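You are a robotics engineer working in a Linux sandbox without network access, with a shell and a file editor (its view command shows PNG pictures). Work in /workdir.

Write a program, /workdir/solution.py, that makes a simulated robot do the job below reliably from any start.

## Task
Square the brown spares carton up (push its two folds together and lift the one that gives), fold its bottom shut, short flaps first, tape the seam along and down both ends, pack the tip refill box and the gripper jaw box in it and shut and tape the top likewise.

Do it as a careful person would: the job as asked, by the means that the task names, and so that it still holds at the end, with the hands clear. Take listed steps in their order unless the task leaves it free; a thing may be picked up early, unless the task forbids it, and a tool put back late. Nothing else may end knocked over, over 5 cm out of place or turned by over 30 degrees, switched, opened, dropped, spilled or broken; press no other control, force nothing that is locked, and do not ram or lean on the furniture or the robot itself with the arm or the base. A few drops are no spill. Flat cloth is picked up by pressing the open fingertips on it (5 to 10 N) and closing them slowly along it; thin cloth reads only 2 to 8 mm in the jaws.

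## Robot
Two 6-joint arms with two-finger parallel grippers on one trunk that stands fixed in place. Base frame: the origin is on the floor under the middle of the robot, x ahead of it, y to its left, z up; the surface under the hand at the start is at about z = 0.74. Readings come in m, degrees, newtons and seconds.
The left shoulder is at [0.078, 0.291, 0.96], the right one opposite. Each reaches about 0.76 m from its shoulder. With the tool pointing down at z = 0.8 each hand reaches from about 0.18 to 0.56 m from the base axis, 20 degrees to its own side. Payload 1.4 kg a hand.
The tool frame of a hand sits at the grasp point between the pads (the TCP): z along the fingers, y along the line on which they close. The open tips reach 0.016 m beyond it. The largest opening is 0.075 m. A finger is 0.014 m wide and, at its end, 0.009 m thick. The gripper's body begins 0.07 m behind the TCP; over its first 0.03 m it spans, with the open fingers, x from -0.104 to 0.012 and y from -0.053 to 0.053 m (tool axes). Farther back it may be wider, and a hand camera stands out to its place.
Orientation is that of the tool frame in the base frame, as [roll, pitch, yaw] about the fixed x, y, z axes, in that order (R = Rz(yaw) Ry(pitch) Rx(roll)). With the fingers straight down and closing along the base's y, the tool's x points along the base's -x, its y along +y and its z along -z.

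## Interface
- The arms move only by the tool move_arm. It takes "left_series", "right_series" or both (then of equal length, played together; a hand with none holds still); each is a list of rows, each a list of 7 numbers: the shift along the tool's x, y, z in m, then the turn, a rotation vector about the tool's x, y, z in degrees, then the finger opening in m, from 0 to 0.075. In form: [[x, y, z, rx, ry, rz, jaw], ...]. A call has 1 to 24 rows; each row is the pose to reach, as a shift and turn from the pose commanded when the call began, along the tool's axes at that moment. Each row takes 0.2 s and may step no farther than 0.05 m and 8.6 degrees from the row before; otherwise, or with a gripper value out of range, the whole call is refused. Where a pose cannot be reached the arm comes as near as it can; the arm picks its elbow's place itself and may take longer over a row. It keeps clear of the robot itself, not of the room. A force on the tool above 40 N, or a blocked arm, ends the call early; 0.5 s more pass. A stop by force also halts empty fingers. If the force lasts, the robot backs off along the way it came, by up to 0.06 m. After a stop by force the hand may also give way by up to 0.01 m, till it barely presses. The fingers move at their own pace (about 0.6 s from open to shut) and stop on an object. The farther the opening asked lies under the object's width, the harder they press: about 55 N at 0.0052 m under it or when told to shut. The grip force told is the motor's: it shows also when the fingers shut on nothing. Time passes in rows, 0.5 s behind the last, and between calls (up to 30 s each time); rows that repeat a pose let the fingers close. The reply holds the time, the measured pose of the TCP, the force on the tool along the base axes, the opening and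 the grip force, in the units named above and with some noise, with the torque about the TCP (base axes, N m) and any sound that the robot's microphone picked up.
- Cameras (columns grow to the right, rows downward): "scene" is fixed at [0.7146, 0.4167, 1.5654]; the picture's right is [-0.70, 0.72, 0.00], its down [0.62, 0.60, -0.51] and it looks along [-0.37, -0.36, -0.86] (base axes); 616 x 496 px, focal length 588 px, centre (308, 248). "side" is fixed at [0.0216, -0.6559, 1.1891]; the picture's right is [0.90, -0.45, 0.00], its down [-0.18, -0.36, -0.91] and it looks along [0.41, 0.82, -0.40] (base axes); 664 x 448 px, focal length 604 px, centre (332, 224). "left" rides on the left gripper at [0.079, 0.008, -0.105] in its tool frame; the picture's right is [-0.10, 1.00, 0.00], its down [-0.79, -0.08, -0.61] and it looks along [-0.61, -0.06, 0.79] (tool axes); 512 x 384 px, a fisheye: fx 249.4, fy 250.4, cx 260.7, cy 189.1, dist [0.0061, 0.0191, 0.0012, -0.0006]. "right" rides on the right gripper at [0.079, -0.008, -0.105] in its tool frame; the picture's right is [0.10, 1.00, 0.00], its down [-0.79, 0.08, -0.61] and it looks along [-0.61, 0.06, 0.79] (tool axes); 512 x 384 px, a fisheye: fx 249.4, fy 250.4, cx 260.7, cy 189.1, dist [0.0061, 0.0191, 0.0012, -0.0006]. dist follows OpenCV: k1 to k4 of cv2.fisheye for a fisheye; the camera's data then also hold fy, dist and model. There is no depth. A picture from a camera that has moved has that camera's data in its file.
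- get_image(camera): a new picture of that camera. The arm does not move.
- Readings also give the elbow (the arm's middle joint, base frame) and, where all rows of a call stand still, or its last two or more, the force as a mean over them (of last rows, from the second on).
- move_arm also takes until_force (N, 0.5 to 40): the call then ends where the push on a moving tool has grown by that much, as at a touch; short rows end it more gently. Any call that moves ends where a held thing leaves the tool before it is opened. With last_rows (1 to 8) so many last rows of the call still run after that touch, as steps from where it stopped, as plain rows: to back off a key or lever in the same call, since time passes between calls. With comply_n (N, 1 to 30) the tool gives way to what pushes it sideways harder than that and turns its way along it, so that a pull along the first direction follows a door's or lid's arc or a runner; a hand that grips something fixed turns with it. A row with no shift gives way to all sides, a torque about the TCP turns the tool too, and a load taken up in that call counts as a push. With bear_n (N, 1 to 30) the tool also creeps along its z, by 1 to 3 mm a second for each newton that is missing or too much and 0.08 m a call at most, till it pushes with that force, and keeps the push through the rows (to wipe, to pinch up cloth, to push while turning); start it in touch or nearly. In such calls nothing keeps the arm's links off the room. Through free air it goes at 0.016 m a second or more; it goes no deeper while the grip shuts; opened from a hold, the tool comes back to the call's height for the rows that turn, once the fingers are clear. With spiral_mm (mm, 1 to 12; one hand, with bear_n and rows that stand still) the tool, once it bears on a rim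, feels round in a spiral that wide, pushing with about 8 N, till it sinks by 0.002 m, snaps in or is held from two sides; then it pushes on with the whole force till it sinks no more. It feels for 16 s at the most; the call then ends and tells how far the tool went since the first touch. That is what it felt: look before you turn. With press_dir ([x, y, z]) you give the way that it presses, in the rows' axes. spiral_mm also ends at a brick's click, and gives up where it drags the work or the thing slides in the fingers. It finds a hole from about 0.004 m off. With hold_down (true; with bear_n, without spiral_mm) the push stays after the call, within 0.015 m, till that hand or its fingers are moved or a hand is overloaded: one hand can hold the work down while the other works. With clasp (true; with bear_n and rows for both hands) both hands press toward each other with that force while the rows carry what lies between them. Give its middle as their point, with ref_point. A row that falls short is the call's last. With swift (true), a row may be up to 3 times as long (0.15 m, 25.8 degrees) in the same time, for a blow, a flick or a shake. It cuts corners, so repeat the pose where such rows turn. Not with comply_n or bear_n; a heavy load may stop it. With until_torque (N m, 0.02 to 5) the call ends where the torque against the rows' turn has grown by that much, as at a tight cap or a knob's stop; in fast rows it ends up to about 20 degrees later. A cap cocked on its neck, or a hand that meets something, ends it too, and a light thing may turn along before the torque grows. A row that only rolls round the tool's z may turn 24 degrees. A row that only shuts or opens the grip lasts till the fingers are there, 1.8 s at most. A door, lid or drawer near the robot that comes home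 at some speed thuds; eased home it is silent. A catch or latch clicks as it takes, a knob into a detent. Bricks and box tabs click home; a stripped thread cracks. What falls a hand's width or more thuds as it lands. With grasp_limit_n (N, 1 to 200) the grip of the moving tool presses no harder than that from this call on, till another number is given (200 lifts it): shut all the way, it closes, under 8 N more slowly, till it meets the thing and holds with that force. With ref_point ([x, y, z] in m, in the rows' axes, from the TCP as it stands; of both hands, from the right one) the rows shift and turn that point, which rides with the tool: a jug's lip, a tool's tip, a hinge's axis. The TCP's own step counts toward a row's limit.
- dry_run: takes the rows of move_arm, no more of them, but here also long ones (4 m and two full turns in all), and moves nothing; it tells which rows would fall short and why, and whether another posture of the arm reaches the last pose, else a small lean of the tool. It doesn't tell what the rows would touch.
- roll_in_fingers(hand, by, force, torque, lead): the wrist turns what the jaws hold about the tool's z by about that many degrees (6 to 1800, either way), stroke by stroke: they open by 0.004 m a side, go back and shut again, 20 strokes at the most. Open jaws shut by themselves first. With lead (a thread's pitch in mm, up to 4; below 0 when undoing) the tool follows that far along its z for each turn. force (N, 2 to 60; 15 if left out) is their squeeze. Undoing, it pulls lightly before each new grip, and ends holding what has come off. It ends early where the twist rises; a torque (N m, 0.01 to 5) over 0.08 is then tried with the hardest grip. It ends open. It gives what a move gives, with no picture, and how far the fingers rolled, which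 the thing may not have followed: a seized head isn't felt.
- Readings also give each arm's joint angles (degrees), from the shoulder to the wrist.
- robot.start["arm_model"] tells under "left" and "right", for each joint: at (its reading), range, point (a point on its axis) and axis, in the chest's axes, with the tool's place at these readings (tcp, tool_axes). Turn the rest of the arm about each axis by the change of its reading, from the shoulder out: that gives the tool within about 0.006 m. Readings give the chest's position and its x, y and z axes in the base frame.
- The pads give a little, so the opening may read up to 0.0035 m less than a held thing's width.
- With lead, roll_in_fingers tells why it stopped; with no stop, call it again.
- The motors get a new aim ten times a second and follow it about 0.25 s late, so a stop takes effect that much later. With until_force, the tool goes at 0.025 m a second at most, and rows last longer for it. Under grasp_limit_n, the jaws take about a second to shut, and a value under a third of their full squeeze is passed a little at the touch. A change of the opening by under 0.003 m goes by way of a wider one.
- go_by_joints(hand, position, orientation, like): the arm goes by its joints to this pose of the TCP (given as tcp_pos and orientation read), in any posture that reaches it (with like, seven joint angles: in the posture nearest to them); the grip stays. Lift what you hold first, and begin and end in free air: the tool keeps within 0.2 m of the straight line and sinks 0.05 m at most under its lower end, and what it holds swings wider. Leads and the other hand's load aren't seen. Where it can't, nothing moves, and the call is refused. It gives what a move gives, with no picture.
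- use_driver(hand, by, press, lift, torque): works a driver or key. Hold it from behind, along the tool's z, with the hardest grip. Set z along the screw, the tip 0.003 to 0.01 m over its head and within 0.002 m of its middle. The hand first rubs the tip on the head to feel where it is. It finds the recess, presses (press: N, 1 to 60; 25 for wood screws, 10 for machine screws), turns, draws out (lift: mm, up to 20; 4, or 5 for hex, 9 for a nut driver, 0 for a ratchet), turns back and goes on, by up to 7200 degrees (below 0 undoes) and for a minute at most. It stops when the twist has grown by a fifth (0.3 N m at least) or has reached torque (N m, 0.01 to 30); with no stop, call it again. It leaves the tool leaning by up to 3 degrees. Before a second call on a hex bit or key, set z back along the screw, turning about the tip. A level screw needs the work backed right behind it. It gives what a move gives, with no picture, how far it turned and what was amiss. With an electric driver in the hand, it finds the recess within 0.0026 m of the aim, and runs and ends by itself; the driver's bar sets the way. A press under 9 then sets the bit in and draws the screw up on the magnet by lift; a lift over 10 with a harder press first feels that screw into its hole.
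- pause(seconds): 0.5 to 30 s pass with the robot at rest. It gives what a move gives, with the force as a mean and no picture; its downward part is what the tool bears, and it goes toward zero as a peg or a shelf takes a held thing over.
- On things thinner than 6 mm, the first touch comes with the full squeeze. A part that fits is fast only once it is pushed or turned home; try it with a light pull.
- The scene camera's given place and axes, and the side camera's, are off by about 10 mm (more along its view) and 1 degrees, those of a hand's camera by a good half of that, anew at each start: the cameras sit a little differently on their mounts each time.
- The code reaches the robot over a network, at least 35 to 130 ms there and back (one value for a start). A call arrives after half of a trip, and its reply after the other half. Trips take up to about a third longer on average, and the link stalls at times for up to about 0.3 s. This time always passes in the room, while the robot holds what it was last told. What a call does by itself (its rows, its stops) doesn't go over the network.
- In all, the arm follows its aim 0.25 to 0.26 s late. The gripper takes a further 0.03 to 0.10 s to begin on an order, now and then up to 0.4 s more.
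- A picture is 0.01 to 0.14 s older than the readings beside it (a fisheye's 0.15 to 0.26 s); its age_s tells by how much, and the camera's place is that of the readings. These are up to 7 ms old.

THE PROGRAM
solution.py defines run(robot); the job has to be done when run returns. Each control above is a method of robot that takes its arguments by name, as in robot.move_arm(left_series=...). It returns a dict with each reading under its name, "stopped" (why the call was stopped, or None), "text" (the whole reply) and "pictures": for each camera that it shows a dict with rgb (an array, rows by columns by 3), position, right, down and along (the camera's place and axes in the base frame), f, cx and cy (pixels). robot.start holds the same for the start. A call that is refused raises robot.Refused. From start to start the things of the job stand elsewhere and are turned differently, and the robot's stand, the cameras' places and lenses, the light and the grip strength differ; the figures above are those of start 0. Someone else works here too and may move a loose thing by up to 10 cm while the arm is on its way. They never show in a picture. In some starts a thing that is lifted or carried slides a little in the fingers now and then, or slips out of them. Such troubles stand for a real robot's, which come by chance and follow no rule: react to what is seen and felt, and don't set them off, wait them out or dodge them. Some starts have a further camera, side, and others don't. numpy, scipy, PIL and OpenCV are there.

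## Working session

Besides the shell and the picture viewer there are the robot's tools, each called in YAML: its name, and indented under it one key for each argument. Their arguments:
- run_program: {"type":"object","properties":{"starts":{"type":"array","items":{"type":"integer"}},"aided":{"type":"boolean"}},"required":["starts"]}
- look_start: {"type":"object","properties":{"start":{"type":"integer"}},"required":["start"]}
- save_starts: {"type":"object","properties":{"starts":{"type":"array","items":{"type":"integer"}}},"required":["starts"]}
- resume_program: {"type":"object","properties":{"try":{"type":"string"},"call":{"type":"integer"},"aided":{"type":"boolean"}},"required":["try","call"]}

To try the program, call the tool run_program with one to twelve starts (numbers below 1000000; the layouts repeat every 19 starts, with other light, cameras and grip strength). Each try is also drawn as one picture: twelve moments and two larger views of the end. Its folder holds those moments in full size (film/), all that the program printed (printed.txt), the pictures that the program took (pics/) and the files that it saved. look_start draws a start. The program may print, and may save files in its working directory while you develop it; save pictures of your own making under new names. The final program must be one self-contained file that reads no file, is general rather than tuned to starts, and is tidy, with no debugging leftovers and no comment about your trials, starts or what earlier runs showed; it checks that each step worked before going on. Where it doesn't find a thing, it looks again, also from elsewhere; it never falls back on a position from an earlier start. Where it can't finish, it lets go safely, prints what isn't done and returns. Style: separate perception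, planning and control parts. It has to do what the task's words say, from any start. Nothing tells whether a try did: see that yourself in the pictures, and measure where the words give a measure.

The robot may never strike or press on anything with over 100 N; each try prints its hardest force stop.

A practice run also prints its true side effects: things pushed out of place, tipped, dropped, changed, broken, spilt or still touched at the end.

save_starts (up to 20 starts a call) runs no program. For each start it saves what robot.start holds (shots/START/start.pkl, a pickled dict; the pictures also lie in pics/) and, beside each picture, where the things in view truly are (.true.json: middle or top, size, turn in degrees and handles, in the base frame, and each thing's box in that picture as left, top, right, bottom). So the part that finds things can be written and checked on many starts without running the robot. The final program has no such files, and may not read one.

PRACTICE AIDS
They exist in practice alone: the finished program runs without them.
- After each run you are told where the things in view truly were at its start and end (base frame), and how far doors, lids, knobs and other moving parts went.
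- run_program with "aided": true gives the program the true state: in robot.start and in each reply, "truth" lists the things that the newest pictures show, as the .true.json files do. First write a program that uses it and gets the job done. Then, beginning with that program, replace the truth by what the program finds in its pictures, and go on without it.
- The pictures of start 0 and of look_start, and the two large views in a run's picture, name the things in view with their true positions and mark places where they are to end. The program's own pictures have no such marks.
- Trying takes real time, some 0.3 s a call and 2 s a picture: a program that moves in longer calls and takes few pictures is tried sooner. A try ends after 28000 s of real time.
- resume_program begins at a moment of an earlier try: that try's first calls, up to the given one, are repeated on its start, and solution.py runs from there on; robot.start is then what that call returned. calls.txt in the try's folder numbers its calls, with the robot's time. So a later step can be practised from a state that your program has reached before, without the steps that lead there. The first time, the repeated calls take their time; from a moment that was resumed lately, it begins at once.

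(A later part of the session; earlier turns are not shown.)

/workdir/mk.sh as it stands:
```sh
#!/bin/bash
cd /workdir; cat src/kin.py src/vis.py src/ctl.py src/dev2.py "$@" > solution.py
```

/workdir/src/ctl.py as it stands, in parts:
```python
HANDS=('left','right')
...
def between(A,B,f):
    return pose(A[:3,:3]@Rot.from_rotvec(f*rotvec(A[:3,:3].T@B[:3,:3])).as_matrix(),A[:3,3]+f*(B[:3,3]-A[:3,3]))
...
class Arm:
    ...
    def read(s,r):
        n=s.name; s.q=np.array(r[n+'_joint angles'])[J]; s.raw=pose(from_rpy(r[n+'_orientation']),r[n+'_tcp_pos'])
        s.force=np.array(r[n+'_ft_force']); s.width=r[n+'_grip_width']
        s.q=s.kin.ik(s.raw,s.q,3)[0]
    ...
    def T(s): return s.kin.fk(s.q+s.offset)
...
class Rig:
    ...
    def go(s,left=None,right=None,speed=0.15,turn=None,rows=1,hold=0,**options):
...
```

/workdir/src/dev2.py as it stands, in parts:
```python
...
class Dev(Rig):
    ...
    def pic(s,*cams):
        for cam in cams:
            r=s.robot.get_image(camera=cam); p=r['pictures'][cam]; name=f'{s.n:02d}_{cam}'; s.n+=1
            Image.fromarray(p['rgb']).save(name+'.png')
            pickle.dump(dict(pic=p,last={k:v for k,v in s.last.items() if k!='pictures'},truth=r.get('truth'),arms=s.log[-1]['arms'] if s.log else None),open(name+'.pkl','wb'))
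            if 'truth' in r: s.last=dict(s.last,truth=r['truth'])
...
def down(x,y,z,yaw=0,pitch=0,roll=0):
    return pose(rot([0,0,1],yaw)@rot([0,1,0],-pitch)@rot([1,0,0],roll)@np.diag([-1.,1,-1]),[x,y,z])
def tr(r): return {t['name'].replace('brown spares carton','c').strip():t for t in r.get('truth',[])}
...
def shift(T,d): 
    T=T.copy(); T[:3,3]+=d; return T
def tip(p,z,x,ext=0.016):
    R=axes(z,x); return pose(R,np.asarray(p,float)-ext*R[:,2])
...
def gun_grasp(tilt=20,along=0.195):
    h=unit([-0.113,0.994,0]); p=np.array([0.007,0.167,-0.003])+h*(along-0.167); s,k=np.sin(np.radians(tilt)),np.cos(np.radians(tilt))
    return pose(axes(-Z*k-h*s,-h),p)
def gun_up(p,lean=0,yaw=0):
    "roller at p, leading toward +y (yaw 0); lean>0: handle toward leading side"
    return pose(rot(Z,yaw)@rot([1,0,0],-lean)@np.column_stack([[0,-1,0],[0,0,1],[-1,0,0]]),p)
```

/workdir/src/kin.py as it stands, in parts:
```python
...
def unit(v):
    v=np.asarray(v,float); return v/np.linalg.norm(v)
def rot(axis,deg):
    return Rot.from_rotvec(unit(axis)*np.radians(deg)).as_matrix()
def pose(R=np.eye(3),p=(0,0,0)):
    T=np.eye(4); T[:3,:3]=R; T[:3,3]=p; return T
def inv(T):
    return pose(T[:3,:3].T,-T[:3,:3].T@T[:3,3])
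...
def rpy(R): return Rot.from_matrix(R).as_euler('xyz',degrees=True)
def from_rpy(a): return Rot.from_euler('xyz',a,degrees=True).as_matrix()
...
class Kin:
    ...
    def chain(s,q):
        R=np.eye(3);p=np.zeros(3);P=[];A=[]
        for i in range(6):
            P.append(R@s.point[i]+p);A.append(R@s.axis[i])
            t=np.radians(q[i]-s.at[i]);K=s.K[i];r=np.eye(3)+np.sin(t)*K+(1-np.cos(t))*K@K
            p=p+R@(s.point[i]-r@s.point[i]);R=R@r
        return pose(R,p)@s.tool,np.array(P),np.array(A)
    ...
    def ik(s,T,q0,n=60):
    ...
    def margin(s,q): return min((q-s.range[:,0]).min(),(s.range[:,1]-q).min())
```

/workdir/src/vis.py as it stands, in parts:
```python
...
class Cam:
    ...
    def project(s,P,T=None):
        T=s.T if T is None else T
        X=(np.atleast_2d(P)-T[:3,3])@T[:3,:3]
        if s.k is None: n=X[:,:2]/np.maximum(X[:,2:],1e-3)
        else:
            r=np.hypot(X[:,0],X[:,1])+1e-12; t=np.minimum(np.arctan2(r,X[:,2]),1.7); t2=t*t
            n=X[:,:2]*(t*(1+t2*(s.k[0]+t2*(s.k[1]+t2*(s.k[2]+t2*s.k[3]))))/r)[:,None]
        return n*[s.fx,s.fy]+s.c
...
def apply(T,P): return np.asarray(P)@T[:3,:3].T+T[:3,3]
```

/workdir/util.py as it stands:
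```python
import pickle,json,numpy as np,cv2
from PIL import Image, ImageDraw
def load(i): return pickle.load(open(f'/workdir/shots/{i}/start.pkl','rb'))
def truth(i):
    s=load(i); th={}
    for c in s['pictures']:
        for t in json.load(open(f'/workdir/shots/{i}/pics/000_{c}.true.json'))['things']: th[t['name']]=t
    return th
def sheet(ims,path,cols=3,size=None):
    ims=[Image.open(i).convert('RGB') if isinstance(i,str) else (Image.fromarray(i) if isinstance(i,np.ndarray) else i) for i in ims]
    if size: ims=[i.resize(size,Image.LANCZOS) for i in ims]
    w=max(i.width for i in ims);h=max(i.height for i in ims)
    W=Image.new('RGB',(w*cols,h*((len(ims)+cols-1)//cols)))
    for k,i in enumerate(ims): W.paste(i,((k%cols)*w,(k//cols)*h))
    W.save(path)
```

View /workdir/tmp/a.png

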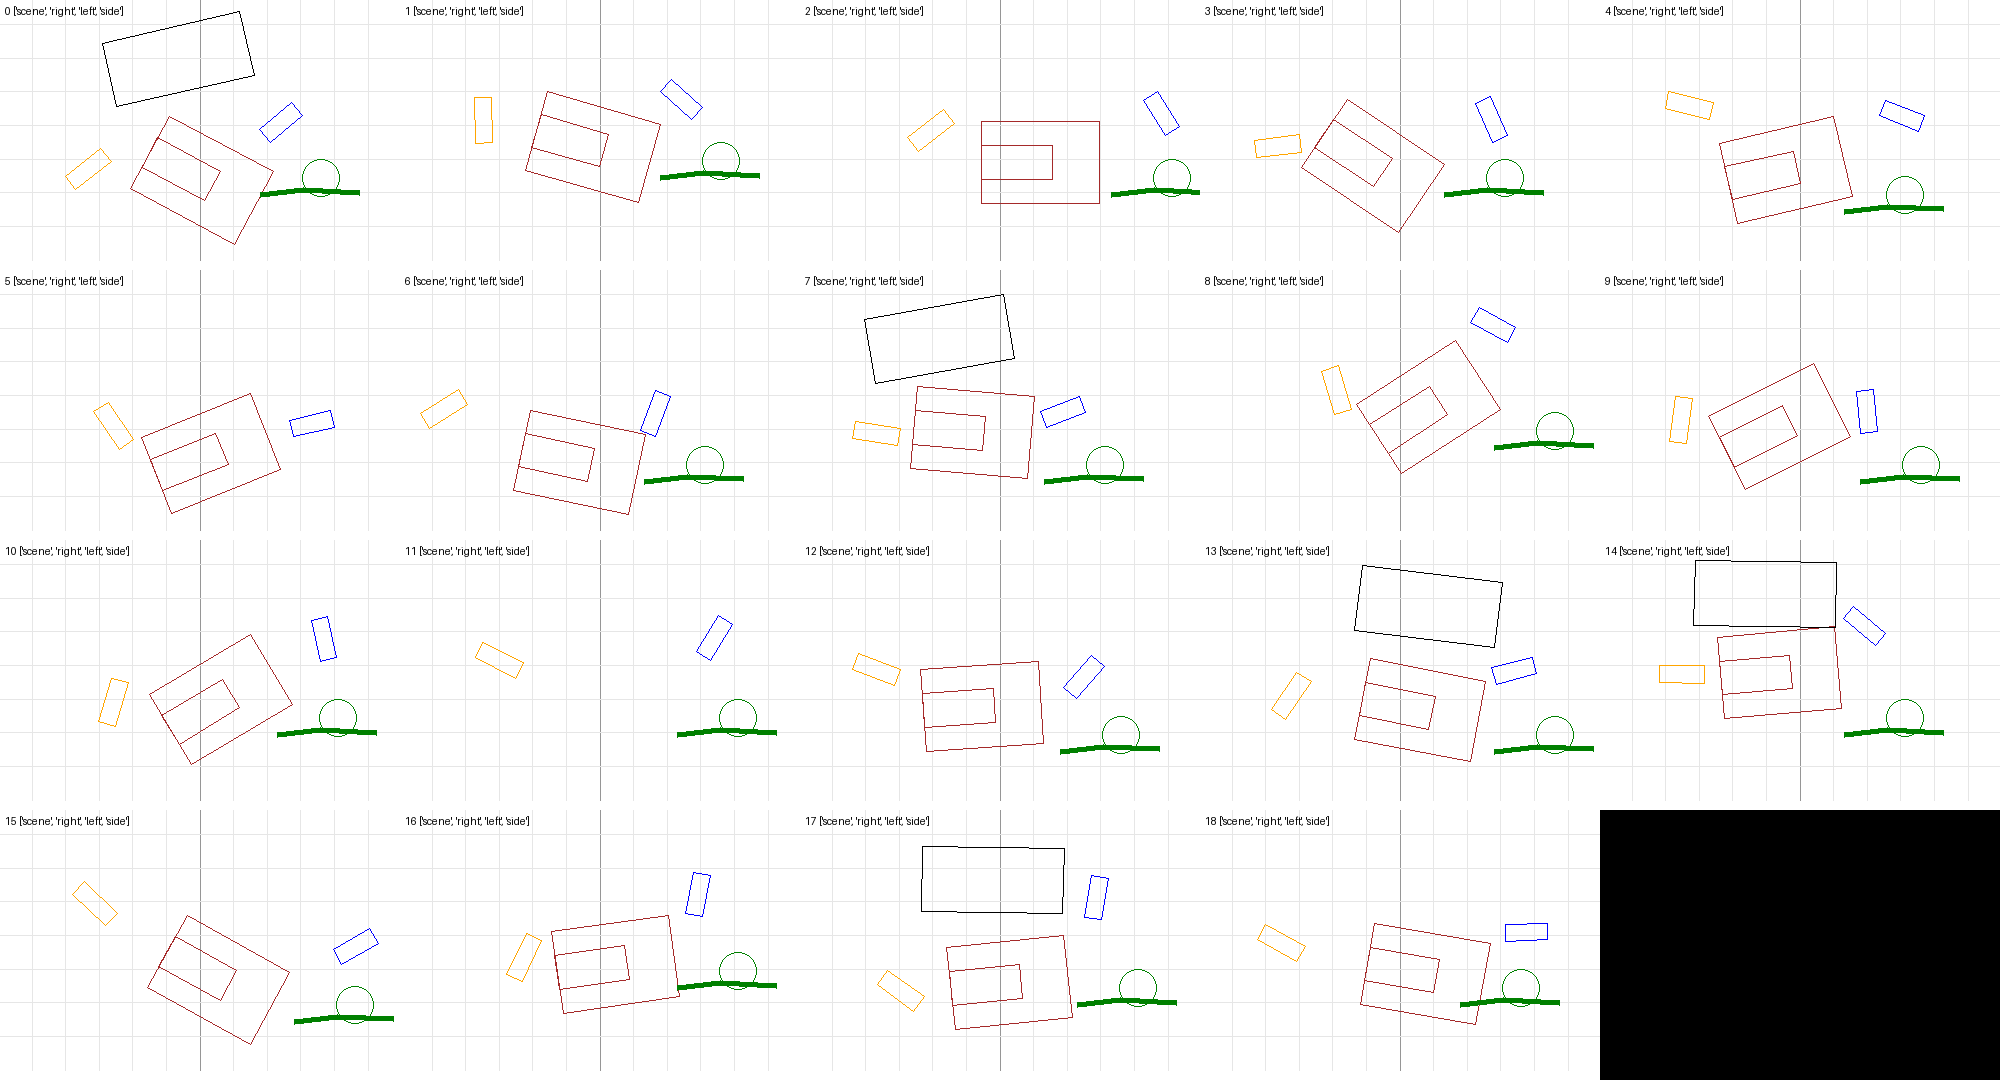

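```bash
cd /workdir; cat > tmp/env.py <<'E'
import sys,pickle,glob; sys.path.insert(0,'/workdir'); sys.path.insert(0,'/workdir/src')
exec(''.join(open('/workdir/src/'+f).read() for f in('kin.py','vis.py','ctl.py','dev2.py')))
from util import load,truth,sheet
S0=load(0); K={h:Kin(S0['arm_model'][h],np.array(S0['chest position'])) for h in HANDS}
Q0={h:np.array(S0[h+'_joint angles'])[J] for h in HANDS}
def best(h,T,q0=None):
    out=[]
    for q in([] if q0 is None else [q0])+[Q0[h],np.r_[Q0[h][:5],80],np.r_[Q0[h][:5],-80]]:
        q,e=K[h].ik(T,q)
        if e<1e-3: return q,K[h].margin(q)
        out.append((e,q))
    e,q=min(out,key=lambda o:o[0]); return q,-e*300
E
python3 - <<'E'
exec(open('/workdir/tmp/env.py').read())
for run in('015_start1','012_start1'):
  L=pickle.load(open(f'runs/{run}/log.pkl','rb'))
  for e in L:
    if 'meet' in e['text']:
        for h in HANDS:
            q=np.array(e[h+'_joint angles'])[J]; T,P,A=K[h].chain(q); print(h,q,T[:3,3],'x',T[:3,0],'z',T[:3,2]); print(P)
        break
E
```

```text
left [ -6.1  -6.2 107.1  80.5  89.6  -6.6] [0.252 0.325 0.996] x [-1.     0.009  0.024] z [-0.024 -0.01  -1.   ]
[[0.06  0.3   0.919]
 [0.08  0.302 0.96 ]
 [0.052 0.299 1.223]
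 [0.302 0.326 1.235]
 [0.34  0.33  1.16 ]
 [0.3   0.325 1.126]]
right [ 62.8  51.7  57.   27.4 152.9  22.5] [0.442 0.137 0.955] x [-0.351 -0.302 -0.886] z [ 0.936 -0.126 -0.328]
[[ 0.06  -0.3    0.919]
 [ 0.069 -0.282  0.96 ]
 [ 0.164 -0.098  1.124]
 [ 0.279  0.126  1.102]
 [ 0.315  0.197  1.076]
 [ 0.335  0.167  1.037]]
left [ 47.9  36.7  72.8  58.5  81.3 -32.1] [ 0.355 -0.03   0.902] x [-0.154  0.955 -0.255] z [ 0.026 -0.254 -0.967]
[[ 0.06   0.3    0.919]
 [ 0.074  0.285  0.96 ]
 [ 0.179  0.168  1.172]
 [ 0.348 -0.018  1.147]
 [ 0.384 -0.058  1.082]
 [ 0.359 -0.039  1.04 ]]
right [ 22.3  32.5 125.   27.6 109.3 -73.7] [ 0.355 -0.282  0.764] x [ 0.111 -0.933  0.341] z [ 0.048 -0.338 -0.94 ]
[[ 0.06  -0.3    0.919]
 [ 0.079 -0.292  0.96 ]
 [ 0.21  -0.239  1.183]
 [ 0.348 -0.182  0.979]
 [ 0.378 -0.169  0.902]
 [ 0.344 -0.196  0.872]]
```

```bash
cd /workdir; cat > tmp/scan1.py <<'E'
exec(open('/workdir/tmp/env.py').read())
def path(cx,cy,psi,top,g):
    lead=rot(Z,psi)@[0,1,0]; out=[]
    for s,z,lean in((-0.14,-0.05,-10),(-0.1215,0.0125,0),(0,0.0125,20),(0.1215,0.0125,38),(0.1215,-0.05,38),(0.14,-0.05,0)):
        out.append(gun_up(np.array([cx,cy,top+z])+lead*s,lean,psi)@g)
    return out
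for tilt in(20,40):
  g=gun_grasp(tilt)
  print('tilt',tilt)
  for cx,cy in((0.33,-0.05),(0.33,0.05),(0.40,-0.05),(0.40,0.05),(0.36,0.12)):
    print((cx,cy),end=' ')
    for psi in(0,20,40,60,75,90):
        m=99
        for top in(0.92,0.853):
            q=None
            for T in path(cx,cy,psi,top,g):
                q,mm=best('right',T,q); m=min(m,mm)
        print(f'{psi}:{m:.0f}',end=' ')
    print()
E
python3 tmp/scan1.py
```

```text
tilt 20
(0.33, -0.05) 0:-14 20:15 40:23 60:28 75:15 90:2 
(0.33, 0.05) 0:-26 20:-12 40:24 60:36 75:34 90:15 
(0.4, -0.05) 0:-15 20:21 40:32 60:30 75:12 90:-7 
(0.4, 0.05) 0:-32 20:-12 40:31 60:46 75:32 90:-8 
(0.36, 0.12) 0:-42 20:-26 40:-5 60:41 75:44 90:-5 
tilt 40
(0.33, -0.05) 0:-33 20:-22 40:-1 60:30 75:19 90:-5 
(0.33, 0.05) 0:-52 20:-31 40:-14 60:31 75:22 90:-9 
(0.4, -0.05) 0:-36 20:-16 40:21 60:25 75:-7 90:-15 
(0.4, 0.05) 0:-52 20:-36 40:-12 60:23 75:-11 90:-22 
(0.36, 0.12) 0:-65 20:-43 40:-26 60:-2 75:-9 90:-20 
```

```bash
cd /workdir; cat > tmp/scan2.py <<'E'
exec(open('/workdir/tmp/env.py').read())
def hand(c,yaw,sg,beta,rho,cam):
    u=rot(Z,yaw)@[1,0,0]; v=np.cross(Z,u); r=-Z*np.cos(np.radians(rho))+v*np.sin(np.radians(rho)); b=np.radians(beta)
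    return tip(np.array(c)-sg*0.109*u,sg*u*np.cos(b)+r*np.sin(b),cam*(sg*u*np.sin(b)-r*np.cos(b)))
for h,sg in(('left',1),('right',-1)):
  for yaw in(-90,-60,-35):
    for beta in(20,35,50):
      for cam in(1,-1):
        print(h,yaw,beta,cam,end=': '); q=None
        for rho in(90,67,45,22,0,-22,-45,-67,-90):
            q,m=best(h,hand((0.37,0.02,0.86),yaw,sg,beta,rho,cam),q); print(f'{m:4.0f}',end='')
        print()
E
python3 tmp/scan2.py
```

```text
left -90 20 1:  -23  15  16  17  18  19  15  -6 -29
left -90 20 -1:  -75  -3  17  19  18  17   5 -31 -88
left -90 35 1:  -47   7  24  29  29  29   8 -18 -55
left -90 35 -1: -104 -12  13  32  34  29  -1 -76 -76
left -90 50 1:  -82   0  17  23  23  24   0 -40 -85
left -90 50 -1:  -91  -5  13  35  48  23 -15 -64 -84
left -60 20 1:  -83-119 -60 -30 -35 -55 -69 -47 -67
left -60 20 -1:  -66 -73 -13  -7   5  12  18  12 -25
left -60 35 1: -162 -56 -19 -22 -30 -36 -38 -32  -2
left -60 35 -1: -105 -22   0   8  17  27  24  11 -16
left -60 50 1:  -95 -31 -17 -25 -27 -25 -18  -1 -14
left -60 50 -1:  -61   8  13  22  32  43  31  19 -48
left -35 20 1:  -85 -69 -58 -62 -72 -66 -42 -53 -79
left -35 20 -1:  -53 -10   5   1  -6 -14  -9 -48-115
left -35 35 1:  -59 -29 -50 -61 -53 -42 -36 -68 -82
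left -35 35 -1:  -24  16  21  16  12   8   6   4 -64
left -35 50 1:   -2 -37 -47 -49 -48 -45 -38 -21 -82
left -35 50 -1:  -19  15  33  33  28  24  22  21 -32
right -90 20 1:  -25   6  20  16  15  15  15   3 -27
right -90 20 -1:  -79 -14  17  24  20  17  13 -14 -79
right -90 35 1:  -51   1  19  17  16  17  15 -13 -51
right -90 35 -1: -103 -12  15  32  36  30   7 -60 -69
right -90 50 1:  -84  -2  16  14  14  16   4 -35 -88
right -90 50 -1: -102   2  17  37  52  28  -9 -66 -86
right -60 20 1:  -24   7  10  -1 -20 -48 -51 -62 -70
right -60 20 -1:  -19 -48 -47 -31 -14 -60 -52 -60 -68
right -60 35 1:    2  14  22  30   5 -42 -48 -64 -81
right -60 35 -1:  -21   2  -4  -2   4 -38 -60 -74 -83
right -60 50 1:   -9  28  35  43  16 -40 -52 -71 -90
right -60 50 -1:  -45  19  14  14  16 -34 -43 -58 -74
right -35 20 1:  -50 -40 -38 -40 -45 -52 -61 -71 -81
right -35 20 -1:  -59 -70 -51 -38 -38 -54 -68 -75 -80
right -35 35 1:  -17 -13 -15 -20 -23 -35 -48 -61 -75
right -35 35 -1:  -53 -43 -56 -34 -44 -55 -66 -77 -89
right -35 50 1:    3  16  25 -11 -17 -35 -52 -70 -87
right -35 50 -1:   -1 -31 -29 -20 -23 -45 -61 -77 -94
```

```bash
cd /workdir; cat cal.py cal2.py; python3 cal2.py 2>&1 | tail -30
```

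```text
import sys,glob; sys.path[:0]=['src','.']
from kin import *; from util import *
exec(open('src/vis.py').read())
from scipy.optimize import least_squares
np.set_printoptions(precision=1,suppress=True,linewidth=150)
def outline():
    V=0.1215;Vs=0.1135; segs=[]
    zt=lambda u:0.0124 if u>0.035 else 0.0075+(u+0.105)*0.035
    for sg in(1,-1):
        segs+=[((0.04,sg*V,0.0124),(0.24,sg*V,0.0124),(0,sg,0)),((-0.1,sg*V,0.004),(0.03,sg*V,0.004),(0,sg,0)),
          ((-0.102,sg*0.055,0.0075),(-0.102,sg*0.11,0.0075),(-1,0,0)),((0.242,sg*0.055,0.0124),(0.242,sg*0.118,0.0124),(1,0,0))]
    segs+=[((-0.105,-0.047,0.0075),(-0.105,0.047,0.0075),(-1,0,0)),((0.245,-0.047,0.0124),(0.245,0.047,0.0124),(1,0,0))]
    P=[];N=[]
    for a,b,n in segs:
        a=np.array(a);b=np.array(b)
        for f in np.linspace(0,1,int(np.linalg.norm(b-a)/0.006)): P.append(a+(b-a)*f);N.append(n)
    return np.array(P),np.array(N,float)
def fit(cam,C,draw=None):
    P,N=outline(); P=apply(C,P); N=N@C[:3,:3].T; Tg=np.cross(N,[0,0,1])
    im=cv2.GaussianBlur(cam.rgb.astype(np.float32),(0,0),0.7); br=im[...,0]-im[...,2]; gray=im.mean(2); T=cam.T.copy()
    H,W=br.shape
    for w in(25,25,14,8,4,3,3):
        p=cam.project(P,T); t=cam.project(P+Tg*1e-3,T)-p; n=np.c_[-t[:,1],t[:,0]]; n/=np.linalg.norm(n,axis=1)[:,None]
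        n*=np.sign(((cam.project(P+N*1e-3,T)-p)*n).sum(1))[:,None]
        s=np.arange(-w-3,w+3.1,0.25); pts=p[:,None]+n[:,None]*s[None,:,None]; v=sample(br,pts); g=v[:,:-8]-v[:,8:]; k=g[:,8:-8].argmax(1)+8; i=np.arange(len(P))
        e=pts[i,k+4]; ok=(g[i,k]>14)&(e[:,0]>4)&(e[:,0]<W-4)&(e[:,1]>4)&(e[:,1]<H-4)&(sample(br,e+4*n)<25)&(sample(gray,e+4*n)>62)
        r=least_squares(lambda x:np.r_[((cam.project(P[ok],T@twist(x))-e[ok])*n[ok]).sum(1),x*3],np.zeros(6),loss='cauchy',f_scale=max(0.5,w/6)); T=T@twist(r.x)
    cov=np.linalg.inv(r.jac.T@r.jac)
    return T,ok.sum(),np.median(abs(r.fun)),np.sqrt(np.diag(cov))
out={}
for st in(1,12):
    t=truth(st); c=np.array(t['brown spares carton']['centre']); d=np.array(t['brown spares carton right wall']['centre'])-c
    C=pose(rot([0,0,1],np.degrees(np.arctan2(d[1],d[0]))),[c[0],c[1],0.74]); out[st]=[]
    for f in sorted(glob.glob(f'runs/009_start{st}/[0-9]*t.pkl')):
        D=pickle.load(open(f,'rb')); h=f.split('_')[-1][:-4]; cam=Cam(D['pic']); T,n,res,sd=fit(cam,C)
        M=pose(from_rpy(D['last'][h+'_orientation']),D['last'][h+'_tcp_pos']); X=inv(M)@cam.T; Mt=T@inv(X)
        q=np.array(D['last'][h+'_joint angles'])[J]; out[st].append((h,q,M,Mt,X,n,res,sd))
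        if st==1 and int(f.split('/')[-1][:2])%2==0: print(h[0],n,round(res,2),'sd',round(np.degrees(sd[3:].max()),1),'dp',1000*(Mt-M)[:3,3],'dr tool',np.degrees(rotvec(M[:3,:3].T@Mt[:3,:3])),q.round())
pickle.dump(out,open('tmp/cal.pkl','wb'))
import sys,glob; sys.path[:0]=['src','.']
from kin import *; from util import *
exec(open('src/vis.py').read())
from scipy.optimize import least_squares
np.set_printoptions(precision=1,suppress=True,linewidth=170)
s=load(0); K={h:Kin(s['arm_model'][h],np.array(s['chest position'])) for h in('left','right')}
out=pickle.load(open('tmp/cal.pkl','rb'))
def grav(k,q):
    T,P,A=k.chain(q); ms=[(1,(P[1]+P[2])/2,1.4),(2,(P[2]+P[3])/2,1.0),(3,P[4],0.45),(4,P[5],0.4),(5,apply(T,[-0.044,0,-0.1]),0.7)]
    return np.array([sum(np.cross(p-P[j],[0,0,-9.81*m])@A[j] for i,p,m in ms if i>=j) for j in range(6)])
for st in out:
    L=pickle.load(open(f'runs/009_start{st}/log.pkl','rb'))
    for h in K:
        D=[o for o in out[st] if o[0]==h and o[5]>70 and o[6]<0.35]; k=K[h]
        G=[grav(k,o[1]) for o in D]
        S=[]
        for o in D:
            e=[e for e in L if np.allclose(np.array(e[h+'_joint angles'])[J],o[1])][0]; S.append(np.tanh((k.ik(e['cmd'][h],o[1])[0]-o[1])/0.3))
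        for name,m in(('off',(1,0,0)),('off+flex',(1,1,0)),('off+flex+dir',(1,1,1))):
            def res(x,raw=False):
                r=[]
                for o,g,sg in zip(D,G,S):
                    Tm=o[2]@inv(k.fk(o[1]))@k.fk(o[1]+x[:6]+m[1]*x[12:18]*g+m[2]*x[18:24]*sg)@twist(np.r_[x[6:9]/1000,np.radians(x[9:12])])
                    E=inv(Tm)@o[3]; far=np.array([0,0,0.18,1]); 
                    r.append(np.r_[1000*((E@far)[:3]-far[:3]),np.degrees(rotvec(E[:3,:3]))*2] if not raw else np.r_[1000*E[:3,3],np.degrees(rotvec(E[:3,:3]))])
                return np.array(r) if raw else np.r_[np.concatenate(r),x[:6]/2,x[6:9]/5,x[9:12]/0.6,x[12:18]/2,x[18:]/1]
            x=least_squares(res,np.zeros(24),loss='soft_l1',f_scale=2).x
            print(st,h,len(D),name,'rms',np.sqrt((res(x,True)**2).mean(0)),'off',x[:6],'cam',x[6:12],'flex',np.round(x[12:18],2).tolist() if m[1] else '','dir',x[18:] if m[2] else '')
1 left 14 off rms [2.2 2.7 1.2 0.6 0.7 0.9] off [ 0.9  0.3  1.5 -2.7  1.4 -2.2] cam [  0.3   0.6 -18.8  -0.5  -0.3   0.2] flex  dir 
1 left 14 off+flex rms [2.1 2.6 1.3 0.5 0.5 0.9] off [ 1.  -0.6  4.  -2.4  1.4 -2.2] cam [  0.3   1.  -11.7  -0.3  -0.4   0.2] flex [-0.0, 0.04, -0.64, 2.31, 2.46, -0.0] dir 
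1 left 14 off+flex+dir rms [1.8 2.2 1.4 0.5 0.5 0.6] off [ 0.6 -1.3  1.3 -0.8  1.  -2.6] cam [ 1.5  0.9 -5.5 -0.5 -0.6  0.2] flex [0.0, 0.09, -0.34, 1.92, 3.01, -0.0] dir [-0.2  0.   0.1 -0.3 -0.3 -0.7]
1 right 13 off rms [3.7 4.2 3.  1.2 1.1 1.5] off [ 0.1  0.7  1.   0.8  2.7 -0.1] cam [-15.4   0.5   4.   -0.4   0.3  -0. ] flex  dir 
1 right 13 off+flex rms [3.5 3.4 3.  1.1 0.9 1.5] off [-0.1  3.6  5.9  1.6  2.7 -0.3] cam [-11.5   2.8   4.9  -0.6  -0.1  -0.1] flex [0.0, -0.18, -1.33, 1.56, -0.05, 0.0] dir 
1 right 13 off+flex+dir rms [2.8 3.4 2.7 0.8 0.7 1.2] off [ 0.   3.1  3.5  2.2  2.4 -0.1] cam [-11.4   0.7   7.   -0.3  -0.1  -0. ] flex [-0.0, -0.15, -0.93, 0.97, 0.41, 0.01] dir [-0.  -0.2 -0.3 -0.6 -0.3 -0.8]
12 left 14 off rms [4.5 4.8 3.9 1.4 1.3 1. ] off [ 0.3 -0.7  2.6 -1.7  1.2 -1.3] cam [-4.7 -0.8 -3.9 -1.1  0.5  0.1] flex  dir 
12 left 14 off+flex rms [4.1 5.1 3.2 1.4 1.2 1. ] off [ 0.2  0.9  0.1 -0.4  1.1 -1.4] cam [-3.  -0.9 -1.5 -0.8  0.1  0.1] flex [-0.0, -0.12, 0.18, 0.17, 2.56, 0.0] dir 
12 left 14 off+flex+dir rms [3.3 3.5 3.4 1.1 0.9 0.7] off [-0.1 -0.5 -1.9  1.8  1.  -1.5] cam [-6.2 -1.1  4.9 -1.  -0.6  0.1] flex [0.0, -0.07, 0.52, -1.02, -1.93, 0.0] dir [-0.3  0.3  0.2 -0.6 -1.  -0.8]
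12 right 14 off rms [3.  3.1 3.5 1.  0.7 1.6] off [ 0.8 -0.1  1.3 -2.   1.6 -1.8] cam [-0.4  2.3 -3.1  0.3  0.3 -0.2] flex  dir 
12 right 14 off+flex rms [2.8 3.  3.7 1.  0.7 1.6] off [ 0.6  1.7  0.4 -1.9  1.7 -1.9] cam [ 0.5  3.9 -2.6  0.1  0.2 -0.2] flex [-0.0, -0.14, 0.0, 1.29, 0.01, 0.0] dir 
12 right 14 off+flex+dir rms [1.4 2.3 3.2 0.7 0.6 1.1] off [ 0.5  1.2 -1.4 -0.9  1.8 -2.1] cam [-1.6  3.3 -0.4  0.1 -0.3 -0.2] flex [-0.0, -0.11, 0.29, 1.0, 0.16, 0.0] dir [-0.4 -0.1 -0.5 -0.8 -0.5 -0.9]
```

```bash
cd /workdir; sed -e 's/x\[6:9\]\/5/x[6:9]\/1.0/' -e "s/for name,m in.*/for name,m in(('off',(1,0,0)),('off+dir',(1,0,1)),('off+sgn',(1,1,0)),('off+sgn+dir',(1,1,1))):/" -e 's/m\[1\]\*x\[12:18\]\*g/m[1]*x[12:18]*np.tanh(g\/0.15)/' -e 's/x\[12:18\]\/2/x[12:18]\/1/' cal2.py > tmp/cal3.py; python3 tmp/cal3.py
```

```text
1 left 14 off rms [2.3 2.7 1.1 0.6 0.7 0.9] off [ 0.9 -0.   1.3 -2.3  1.3 -2.4] cam [  0.2   0.3 -16.3  -0.6  -0.3   0.1] flex  dir 
1 left 14 off+dir rms [2.  2.4 1.6 0.5 0.5 0.6] off [ 0.5 -0.2 -0.6  0.   0.8 -2.8] cam [ 1.4  0.8 -7.5 -0.9 -0.6  0. ] flex  dir [-0.2  0.1  0.2 -0.4 -0.5 -0.7]
1 left 14 off+sgn rms [2.4 2.8 1.1 0.5 0.7 0.9] off [ 0.9 -0.3  0.8 -1.8  1.3 -2.4] cam [  0.    0.4 -13.4  -0.6  -0.3   0.1] flex [-0.0, -0.06, 0.21, 0.08, 0.5, -0.0] dir 
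1 left 14 off+sgn+dir rms [2.1 2.4 1.8 0.5 0.5 0.6] off [ 0.4 -0.3 -0.9  0.3  0.5 -2.9] cam [ 1.3  0.8 -4.4 -0.9 -0.7  0. ] flex [-0.0, -0.08, -0.21, 0.44, 0.68, -0.0] dir [-0.2  0.2  0.3 -0.4 -0.3 -0.7]
1 right 13 off rms [4.  4.  3.3 1.2 1.1 1.5] off [ 0.2  1.3  0.5  0.8  2.6 -0.1] cam [-13.3  -0.2   1.4  -0.3   0.1   0. ] flex  dir 
1 right 13 off+dir rms [3.8 3.6 2.7 0.9 0.8 1.1] off [ 0.1  2.1 -1.1  1.8  2.3 -0.1] cam [-10.6  -0.4   2.1  -0.1  -0.3   0.1] flex  dir [-0.1 -0.4 -0.3 -0.7 -0.4 -0.9]
1 right 13 off+sgn rms [4.  3.7 3.3 1.1 1.  1.5] off [-0.1  1.3  0.   0.5  2.1 -0.4] cam [-13.9  -0.1   1.5   0.   -0.3  -0. ] flex [0.0, 0.31, 0.01, 0.89, -0.03, -0.01] dir 
1 right 13 off+sgn+dir rms [3.5 3.4 2.5 0.8 0.8 1.1] off [-0.1  1.7 -1.1  1.8  1.8 -0.3] cam [-11.8  -0.6   3.6   0.3  -0.6   0.1] flex [-0.0, 0.4, -0.28, 0.75, 0.0, 0.0] dir [-0.1 -0.3 -0.3 -0.7 -0.5 -0.9]
12 left 14 off rms [4.7 4.9 3.7 1.4 1.2 1. ] off [ 0.2 -0.6  2.1 -1.1  1.1 -1.3] cam [-3.  -0.5 -1.7 -1.1  0.3  0.2] flex  dir 
12 left 14 off+dir rms [3.3 4.  3.4 1.1 1.  0.7] off [ 0.2  0.1 -0.4  1.6  1.1 -1.4] cam [-2.4  0.3  3.4 -0.9 -0.7  0. ] flex  dir [-0.4 -0.   0.2 -0.5 -0.7 -0.8]
12 left 14 off+sgn rms [4.7 4.9 3.6 1.3 1.3 1. ] off [ 0.  -0.6  1.5 -1.4  0.8 -1.4] cam [-2.8 -0.6 -0.2 -1.1  0.3  0.3] flex [-0.0, -0.15, 0.36, 0.73, 0.72, 0.0] dir 
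12 left 14 off+sgn+dir rms [3.1 3.9 3.5 1.1 0.9 0.7] off [ 0.3  0.2 -0.4  2.2  1.2 -1.3] cam [-3.2  0.5  2.4 -0.8 -0.9 -0. ] flex [0.0, 0.06, -0.09, -0.66, -0.34, 0.0] dir [-0.4 -0.   0.3 -0.5 -0.8 -0.8]
12 right 14 off rms [3.  2.9 3.5 1.  0.7 1.6] off [ 0.8 -0.3  1.1 -1.7  1.6 -1.4] cam [-0.4  1.3 -1.4  0.2  0.3 -0.5] flex  dir 
12 right 14 off+dir rms [1.9 2.4 3.  0.8 0.6 1.1] off [ 0.6  0.1  0.1 -0.4  1.6 -1.7] cam [-1.1  1.3 -0.3  0.2 -0.4 -0.5] flex  dir [-0.3 -0.2 -0.5 -0.8 -0.5 -0.9]
12 right 14 off+sgn rms [2.5 2.9 3.5 0.8 0.7 1.6] off [ 0.7 -0.3  0.7 -4.1  1.4 -1.5] cam [-0.4  1.3  0.1  0.3  0.4 -0.5] flex [-0.0, -0.08, 0.17, 2.87, 0.31, 0.0] dir 
12 right 14 off+sgn+dir rms [1.3 2.2 3.  0.6 0.6 1.1] off [ 0.6  0.1 -0.2 -2.3  1.4 -1.8] cam [-0.5  1.2  0.9  0.3 -0.2 -0.5] flex [0.0, 0.02, -0.06, 2.28, 0.38, 0.0] dir [-0.4 -0.2 -0.5 -0.8 -0.4 -1. ]
```

```bash
cd /workdir; python3 - <<'E'
exec(open('/workdir/tmp/env.py').read())
from PIL import ImageDraw
ims=[]
for st in(1,12,0,5):
  s=load(st)
  for h in HANDS:
    cam=Cam(s['pictures'][h]); T=pose(from_rpy(s[h+'_orientation']),s[h+'_tcp_pos']); X=inv(T)@cam.T
    print(st,h,X[:3,3]*1000,rpy(X[:3,:3]),cam.fx,cam.c)
    im=Image.fromarray(cam.rgb).crop((150,130,370,270)).resize((660,420),Image.LANCZOS); d=ImageDraw.Draw(im)
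    for y in(-1,1):
        for x in(-0.007,0.007):
            p=(cam.project(apply(T,[x,y*0.0375,0.016]))[0]+0.5-[150,130])*3; d.ellipse([p[0]-3,p[1]-3,p[0]+3,p[1]+3],outline='red')
    ims.append(im)
sheet([i.resize((495,315)) for i in ims],'tmp/a.png',4)
E
```

```text
1 left [  79.271    8.147 -105.712] [-37.68    0.046  95.646] 249.4 [260.7 189.1]
1 right [  78.524   -7.798 -104.946] [-37.755   0.022  84.425] 249.4 [260.7 189.1]
12 left [  78.789    7.814 -105.626] [-37.906  -0.046  95.563] 249.4 [260.7 189.1]
12 right [  79.303   -8.473 -105.024] [-37.845  -0.023  84.326] 249.4 [260.7 189.1]
0 left [  79.346    7.114 -105.41 ] [-37.687   0.001  95.518] 249.4 [260.7 189.1]
0 right [  79.695   -7.203 -104.811] [-37.717  -0.019  84.338] 249.4 [260.7 189.1]
5 left [  79.445    7.273 -105.638] [-37.793  -0.065  95.569] 249.4 [260.7 189.1]
5 right [  79.766   -7.723 -105.174] [-37.825  -0.048  84.305] 249.4 [260.7 189.1]
```

View /workdir/tmp/a.png

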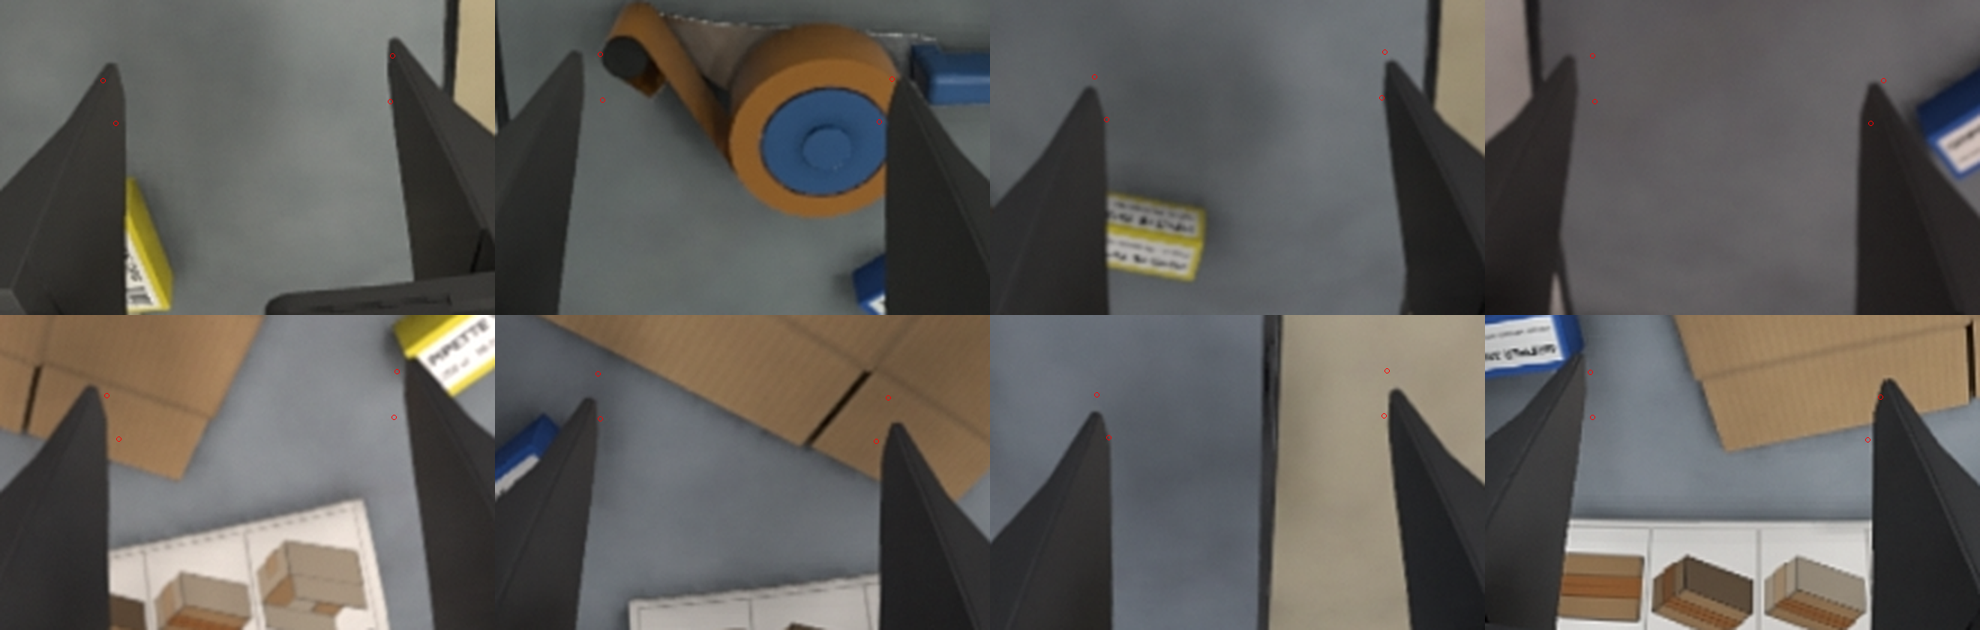

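```bash
cd /workdir; cat > exp3.py <<'E'
def run(robot):
    d=Dev(robot); t=tr(robot.start); c=np.array(t['c']['centre'])-[0,0.07,0]; rng=np.random.default_rng(2)
    park={'left':down(0.2,0.45,1.0,yaw=45),'right':down(0.2,-0.45,1.0,yaw=-45)}
    d.go(left=park['left'],right=park['right'])
    for h,sg in(('left',1),('right',-1)):
        n=0; a=d.arm[h]
        while n<36:
            T=down(rng.uniform(0.25,0.48),c[1]+sg*rng.uniform(-0.1,0.25),rng.uniform(0.83,1.05),yaw=-sg*rng.uniform(-60,120),pitch=rng.uniform(-25,45),roll=-sg*rng.uniform(-25,45))
            cam=(T@[0.079,0,-0.105,1])[:3]; al=T[:3,:3]@[-0.61,0,0.79]; r=unit(c-cam); rt=T[:3,:3].T@r
            if r@al<0.85 or rt[2]<0.85 or (T@[-0.11,0,-0.09,1])[0]>0.57 or (T@[0.09,0,-0.1,1])[0]>0.57 or np.linalg.norm(c-cam)>0.38: continue
            q=a.q_aim; ok=True
            for f in(0.25,0.5,0.75,1):
                q,e=a.kin.ik(between(a.aim,T,f),q); ok=ok and e<1e-3 and a.kin.margin(q)>8
            if not ok: continue
            d.go(**{h:T},speed=0.22,turn=8,hold=1); d.pic(h); n+=1
        d.go(**{h:[shift(a.aim,[0,0,0.05]),park[h]]})
    d.pic('scene','side')
E
./mk.sh exp3.py; time python3 mock.py 1 | grep -i -E "mock|reach"
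```

```text
mock ok 75 190.50000000000003
real	0m17.255s
user	0m17.253s
sys	0m0.156s
```

run_program:
  starts: [1,12]
  aided: true

```text
start 1: the program crashed; ended at 190 s after 120 calls; force stops 0; side effects: none; picture: runs/017_start1/film.png
truly, at the start (base frame, m): brown spares carton middle [0.455, 0.088, 0.742], turned -106.0 degrees; tip refill box middle [0.516, 0.347, 0.761], turned 1.0 degrees; brown spares carton inside top [0.412, 0.1, 0.813], turned -106.0 degrees; gripper jaw box middle [0.578, -0.242, 0.758], turned -132.0 degrees; blue tape gun middle [0.38, -0.329, 0.769], turned -82.0 degrees; brown spares carton right wall middle [0.407, -0.081, 0.744], turned to 2.0 degrees (shut 90.0, open 0.0); brown spares carton right bottom flap middle [0.328, -0.058, 0.744], turned to -0.0 degrees (shut 90.0, open 0.0); brown spares carton right top flap middle [0.486, -0.103, 0.744], turned to -0.0 degrees (shut 90.0, open 0.0); brown spares carton back wall middle [0.417, -0.047, 0.751], turned to 178.0 degrees (shut 90.0, open 0.0); brown spares carton back bottom flap middle [0.334, -0.023, 0.751], turned to 0.0 degrees (shut 90.0, open 0.0); brown spares carton left bottom flap middle [0.385, 0.144, 0.748], turned to 0.0 degrees (shut 90.0, open 0.0)
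truly, at the end (base frame, m): brown spares carton middle [0.455, 0.088, 0.742], turned -106.0 degrees; tip refill box middle [0.516, 0.347, 0.761], turned 1.0 degrees; brown spares carton inside top [0.412, 0.1, 0.813], turned -106.0 degrees; gripper jaw box middle [0.578, -0.242, 0.758], turned -132.0 degrees; brown spares carton back bottom flap middle [0.334, -0.023, 0.751], turned to 0.0 degrees (shut 90.0, open 0.0); brown spares carton right bottom flap middle [0.328, -0.058, 0.744], turned to -0.0 degrees (shut 90.0, open 0.0); brown spares carton back wall middle [0.417, -0.047, 0.751], turned to 178.0 degrees (shut 90.0, open 0.0); brown spares carton front bottom flap middle [0.372, 0.111, 0.742], turned to 0.0 degrees (shut 90.0, open 0.0); brown spares carton left bottom flap middle [0.385, 0.144, 0.748], turned to 0.0 degrees (shut 90.0, open 0.0); brown spares carton left wall middle [0.464, 0.121, 0.748], turned to 2.0 degrees (shut 90.0, open 0.0); brown spares carton back top flap middle [0.5, -0.071, 0.751], turned to 0.0 degrees (shut 90.0, open 0.0); brown spares carton front top flap middle [0.538, 0.064, 0.742], turned to 0.0 degrees (shut 90.0, open 0.0); brown spares carton left top flap middle [0.544, 0.099, 0.748], turned to 0.0 degrees (shut 90.0, open 0.0); blue tape gun middle [0.38, -0.329, 0.769], turned -82.0 degrees; leaflet middle [0.739, 0.114, 0.873], turned -89.0 degrees
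truly, parts that move: brown spares carton right wall turns from 90 (shut) to 0 (open) degrees: 2 at the start, 2 to 2 on the way, 2 at the end; brown spares carton right bottom flap turns from 90 (shut) to 0 (open) degrees: -0 at the start, -0 to -0 on the way, -0 at the end; brown spares carton right top flap turns from 90 (shut) to 0 (open) degrees: -0 at the start, -0 to -0 on the way, -0 at the end; brown spares carton back wall turns from 90 (shut) to 0 (open) degrees: 178 at the start, 178 to 178 on the way, 178 at the end; brown spares carton back bottom flap turns from 90 (shut) to 0 (open) degrees: 0 at the start, 0 to 0 on the way, 0 at the end; brown spares carton left bottom flap turns from 90 (shut) to 0 (open) degrees: 0 at the start, 0 to 0 on the way, 0 at the end; brown spares carton front bottom flap turns from 90 (shut) to 0 (open) degrees: 0 at the start, 0 to 0 on the way, 0 at the end; brown spares carton left wall turns from 90 (shut) to 0 (open) degrees: 2 at the start, 2 to 2 on the way, 2 at the end
STOP 
["right hand out of reach, approached as far as the arm can: row 8 (row 8: the arm would meet the robot's body; short by 0.005 m and 2.0 degrees)"]
Traceback (most recent call last):
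  File "solution.py", line 225, in run
    d.go(**{h:T},speed=0.22,turn=8,hold=1); d.pic(h); n+=1
    ~~~~^^^^^^^^^^^^^^^^^^^^^^^^^^^^^^^^^^
  File "solution.py", line 125, in go
    return s.play(plan,**options)
           ~~~~~~^^^^^^^^^^^^^^^^
  File "solution.py", line 144, in play
    for h in fine: s.anchor(h)
                   ~~~~~~~~^^^
  File "solution.py", line 150, in anchor
    s.take(s.robot.go_by_joints(hand=h,position=[*map(float,a.cmd[:3,3])],orientation=[*map(float,rpy(a.cmd[:3,:3]))],like=[*map(float,np.insert(a.q,2,0))]))
           ~~~~~~~~~~~~~~~~~~~~^^^^^^^^^^^^^^^^^^^^^^^^^^^^^^^^^^^^^^^^^^^^^^^^^^^^^^^^^^^^^^^^^^^^^^^^^^^^^^^^^^^^^^^^^^^^^^^^^^^^^^^^^^^^^^^^^^^^^^^^^^^^^
Refused: it found no way there; nothing moved

start 12: the program ran to its end; ended at 235 s after 150 calls; force stops 0; side effects: none; picture: runs/017_start12/film.png
truly, at the start (base frame, m): brown spares carton middle [0.374, 0.122, 0.742], turned -86.0 degrees; tip refill box middle [0.488, 0.367, 0.761], turned -111.0 degrees; brown spares carton inside top [0.33, 0.119, 0.813], turned -86.0 degrees; gripper jaw box middle [0.467, -0.25, 0.758], turned 139.0 degrees; blue tape gun middle [0.28, -0.329, 0.769], turned -82.0 degrees; brown spares carton left bottom flap middle [0.29, 0.151, 0.748], turned to 0.0 degrees (shut 90.0, open 0.0); brown spares carton right bottom flap middle [0.306, -0.059, 0.744], turned to -0.0 degrees (shut 90.0, open 0.0); brown spares carton right wall middle [0.388, -0.052, 0.744], turned to 2.0 degrees (shut 90.0, open 0.0)
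truly, at the end (base frame, m): brown spares carton middle [0.374, 0.122, 0.742], turned -86.0 degrees; tip refill box middle [0.488, 0.367, 0.761], turned -111.0 degrees; brown spares carton inside top [0.33, 0.119, 0.813], turned -86.0 degrees; gripper jaw box middle [0.467, -0.25, 0.758], turned 139.0 degrees; blue tape gun middle [0.28, -0.329, 0.769], turned -82.0 degrees; brown spares carton left bottom flap middle [0.29, 0.151, 0.748], turned to 0.0 degrees (shut 90.0, open 0.0); brown spares carton left wall middle [0.372, 0.157, 0.748], turned to 2.0 degrees (shut 90.0, open 0.0); brown spares carton front bottom flap middle [0.288, 0.116, 0.742], turned to 0.0 degrees (shut 90.0, open 0.0)
truly, parts that move: brown spares carton left bottom flap turns from 90 (shut) to 0 (open) degrees: 0 at the start, 0 to 0 on the way, 0 at the end; brown spares carton right bottom flap turns from 90 (shut) to 0 (open) degrees: -0 at the start, -0 to -0 on the way, -0 at the end; brown spares carton right wall turns from 90 (shut) to 0 (open) degrees: 2 at the start, 2 to 2 on the way, 2 at the end; brown spares carton left wall turns from 90 (shut) to 0 (open) degrees: 2 at the start, 2 to 2 on the way, 2 at the end; brown spares carton front bottom flap turns from 90 (shut) to 0 (open) degrees: 0 at the start, 0 to 0 on the way, 0 at the end; brown spares carton left top flap turns from 90 (shut) to 0 (open) degrees: 0 at the start, 0 to 0 on the way, 0 at the end; brown spares carton front top flap turns from 90 (shut) to 0 (open) degrees: 0 at the start, 0 to 0 on the way, 0 at the end; brown spares carton back wall turns from 90 (shut) to 0 (open) degrees: 178 at the start, 178 to 178 on the way, 178 at the end
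STOP 
["right hand out of reach, approached as far as the arm can: row 7 (row 7: the arm would meet the robot's body; short by 0.011 m and 6.0 degrees)"]
```

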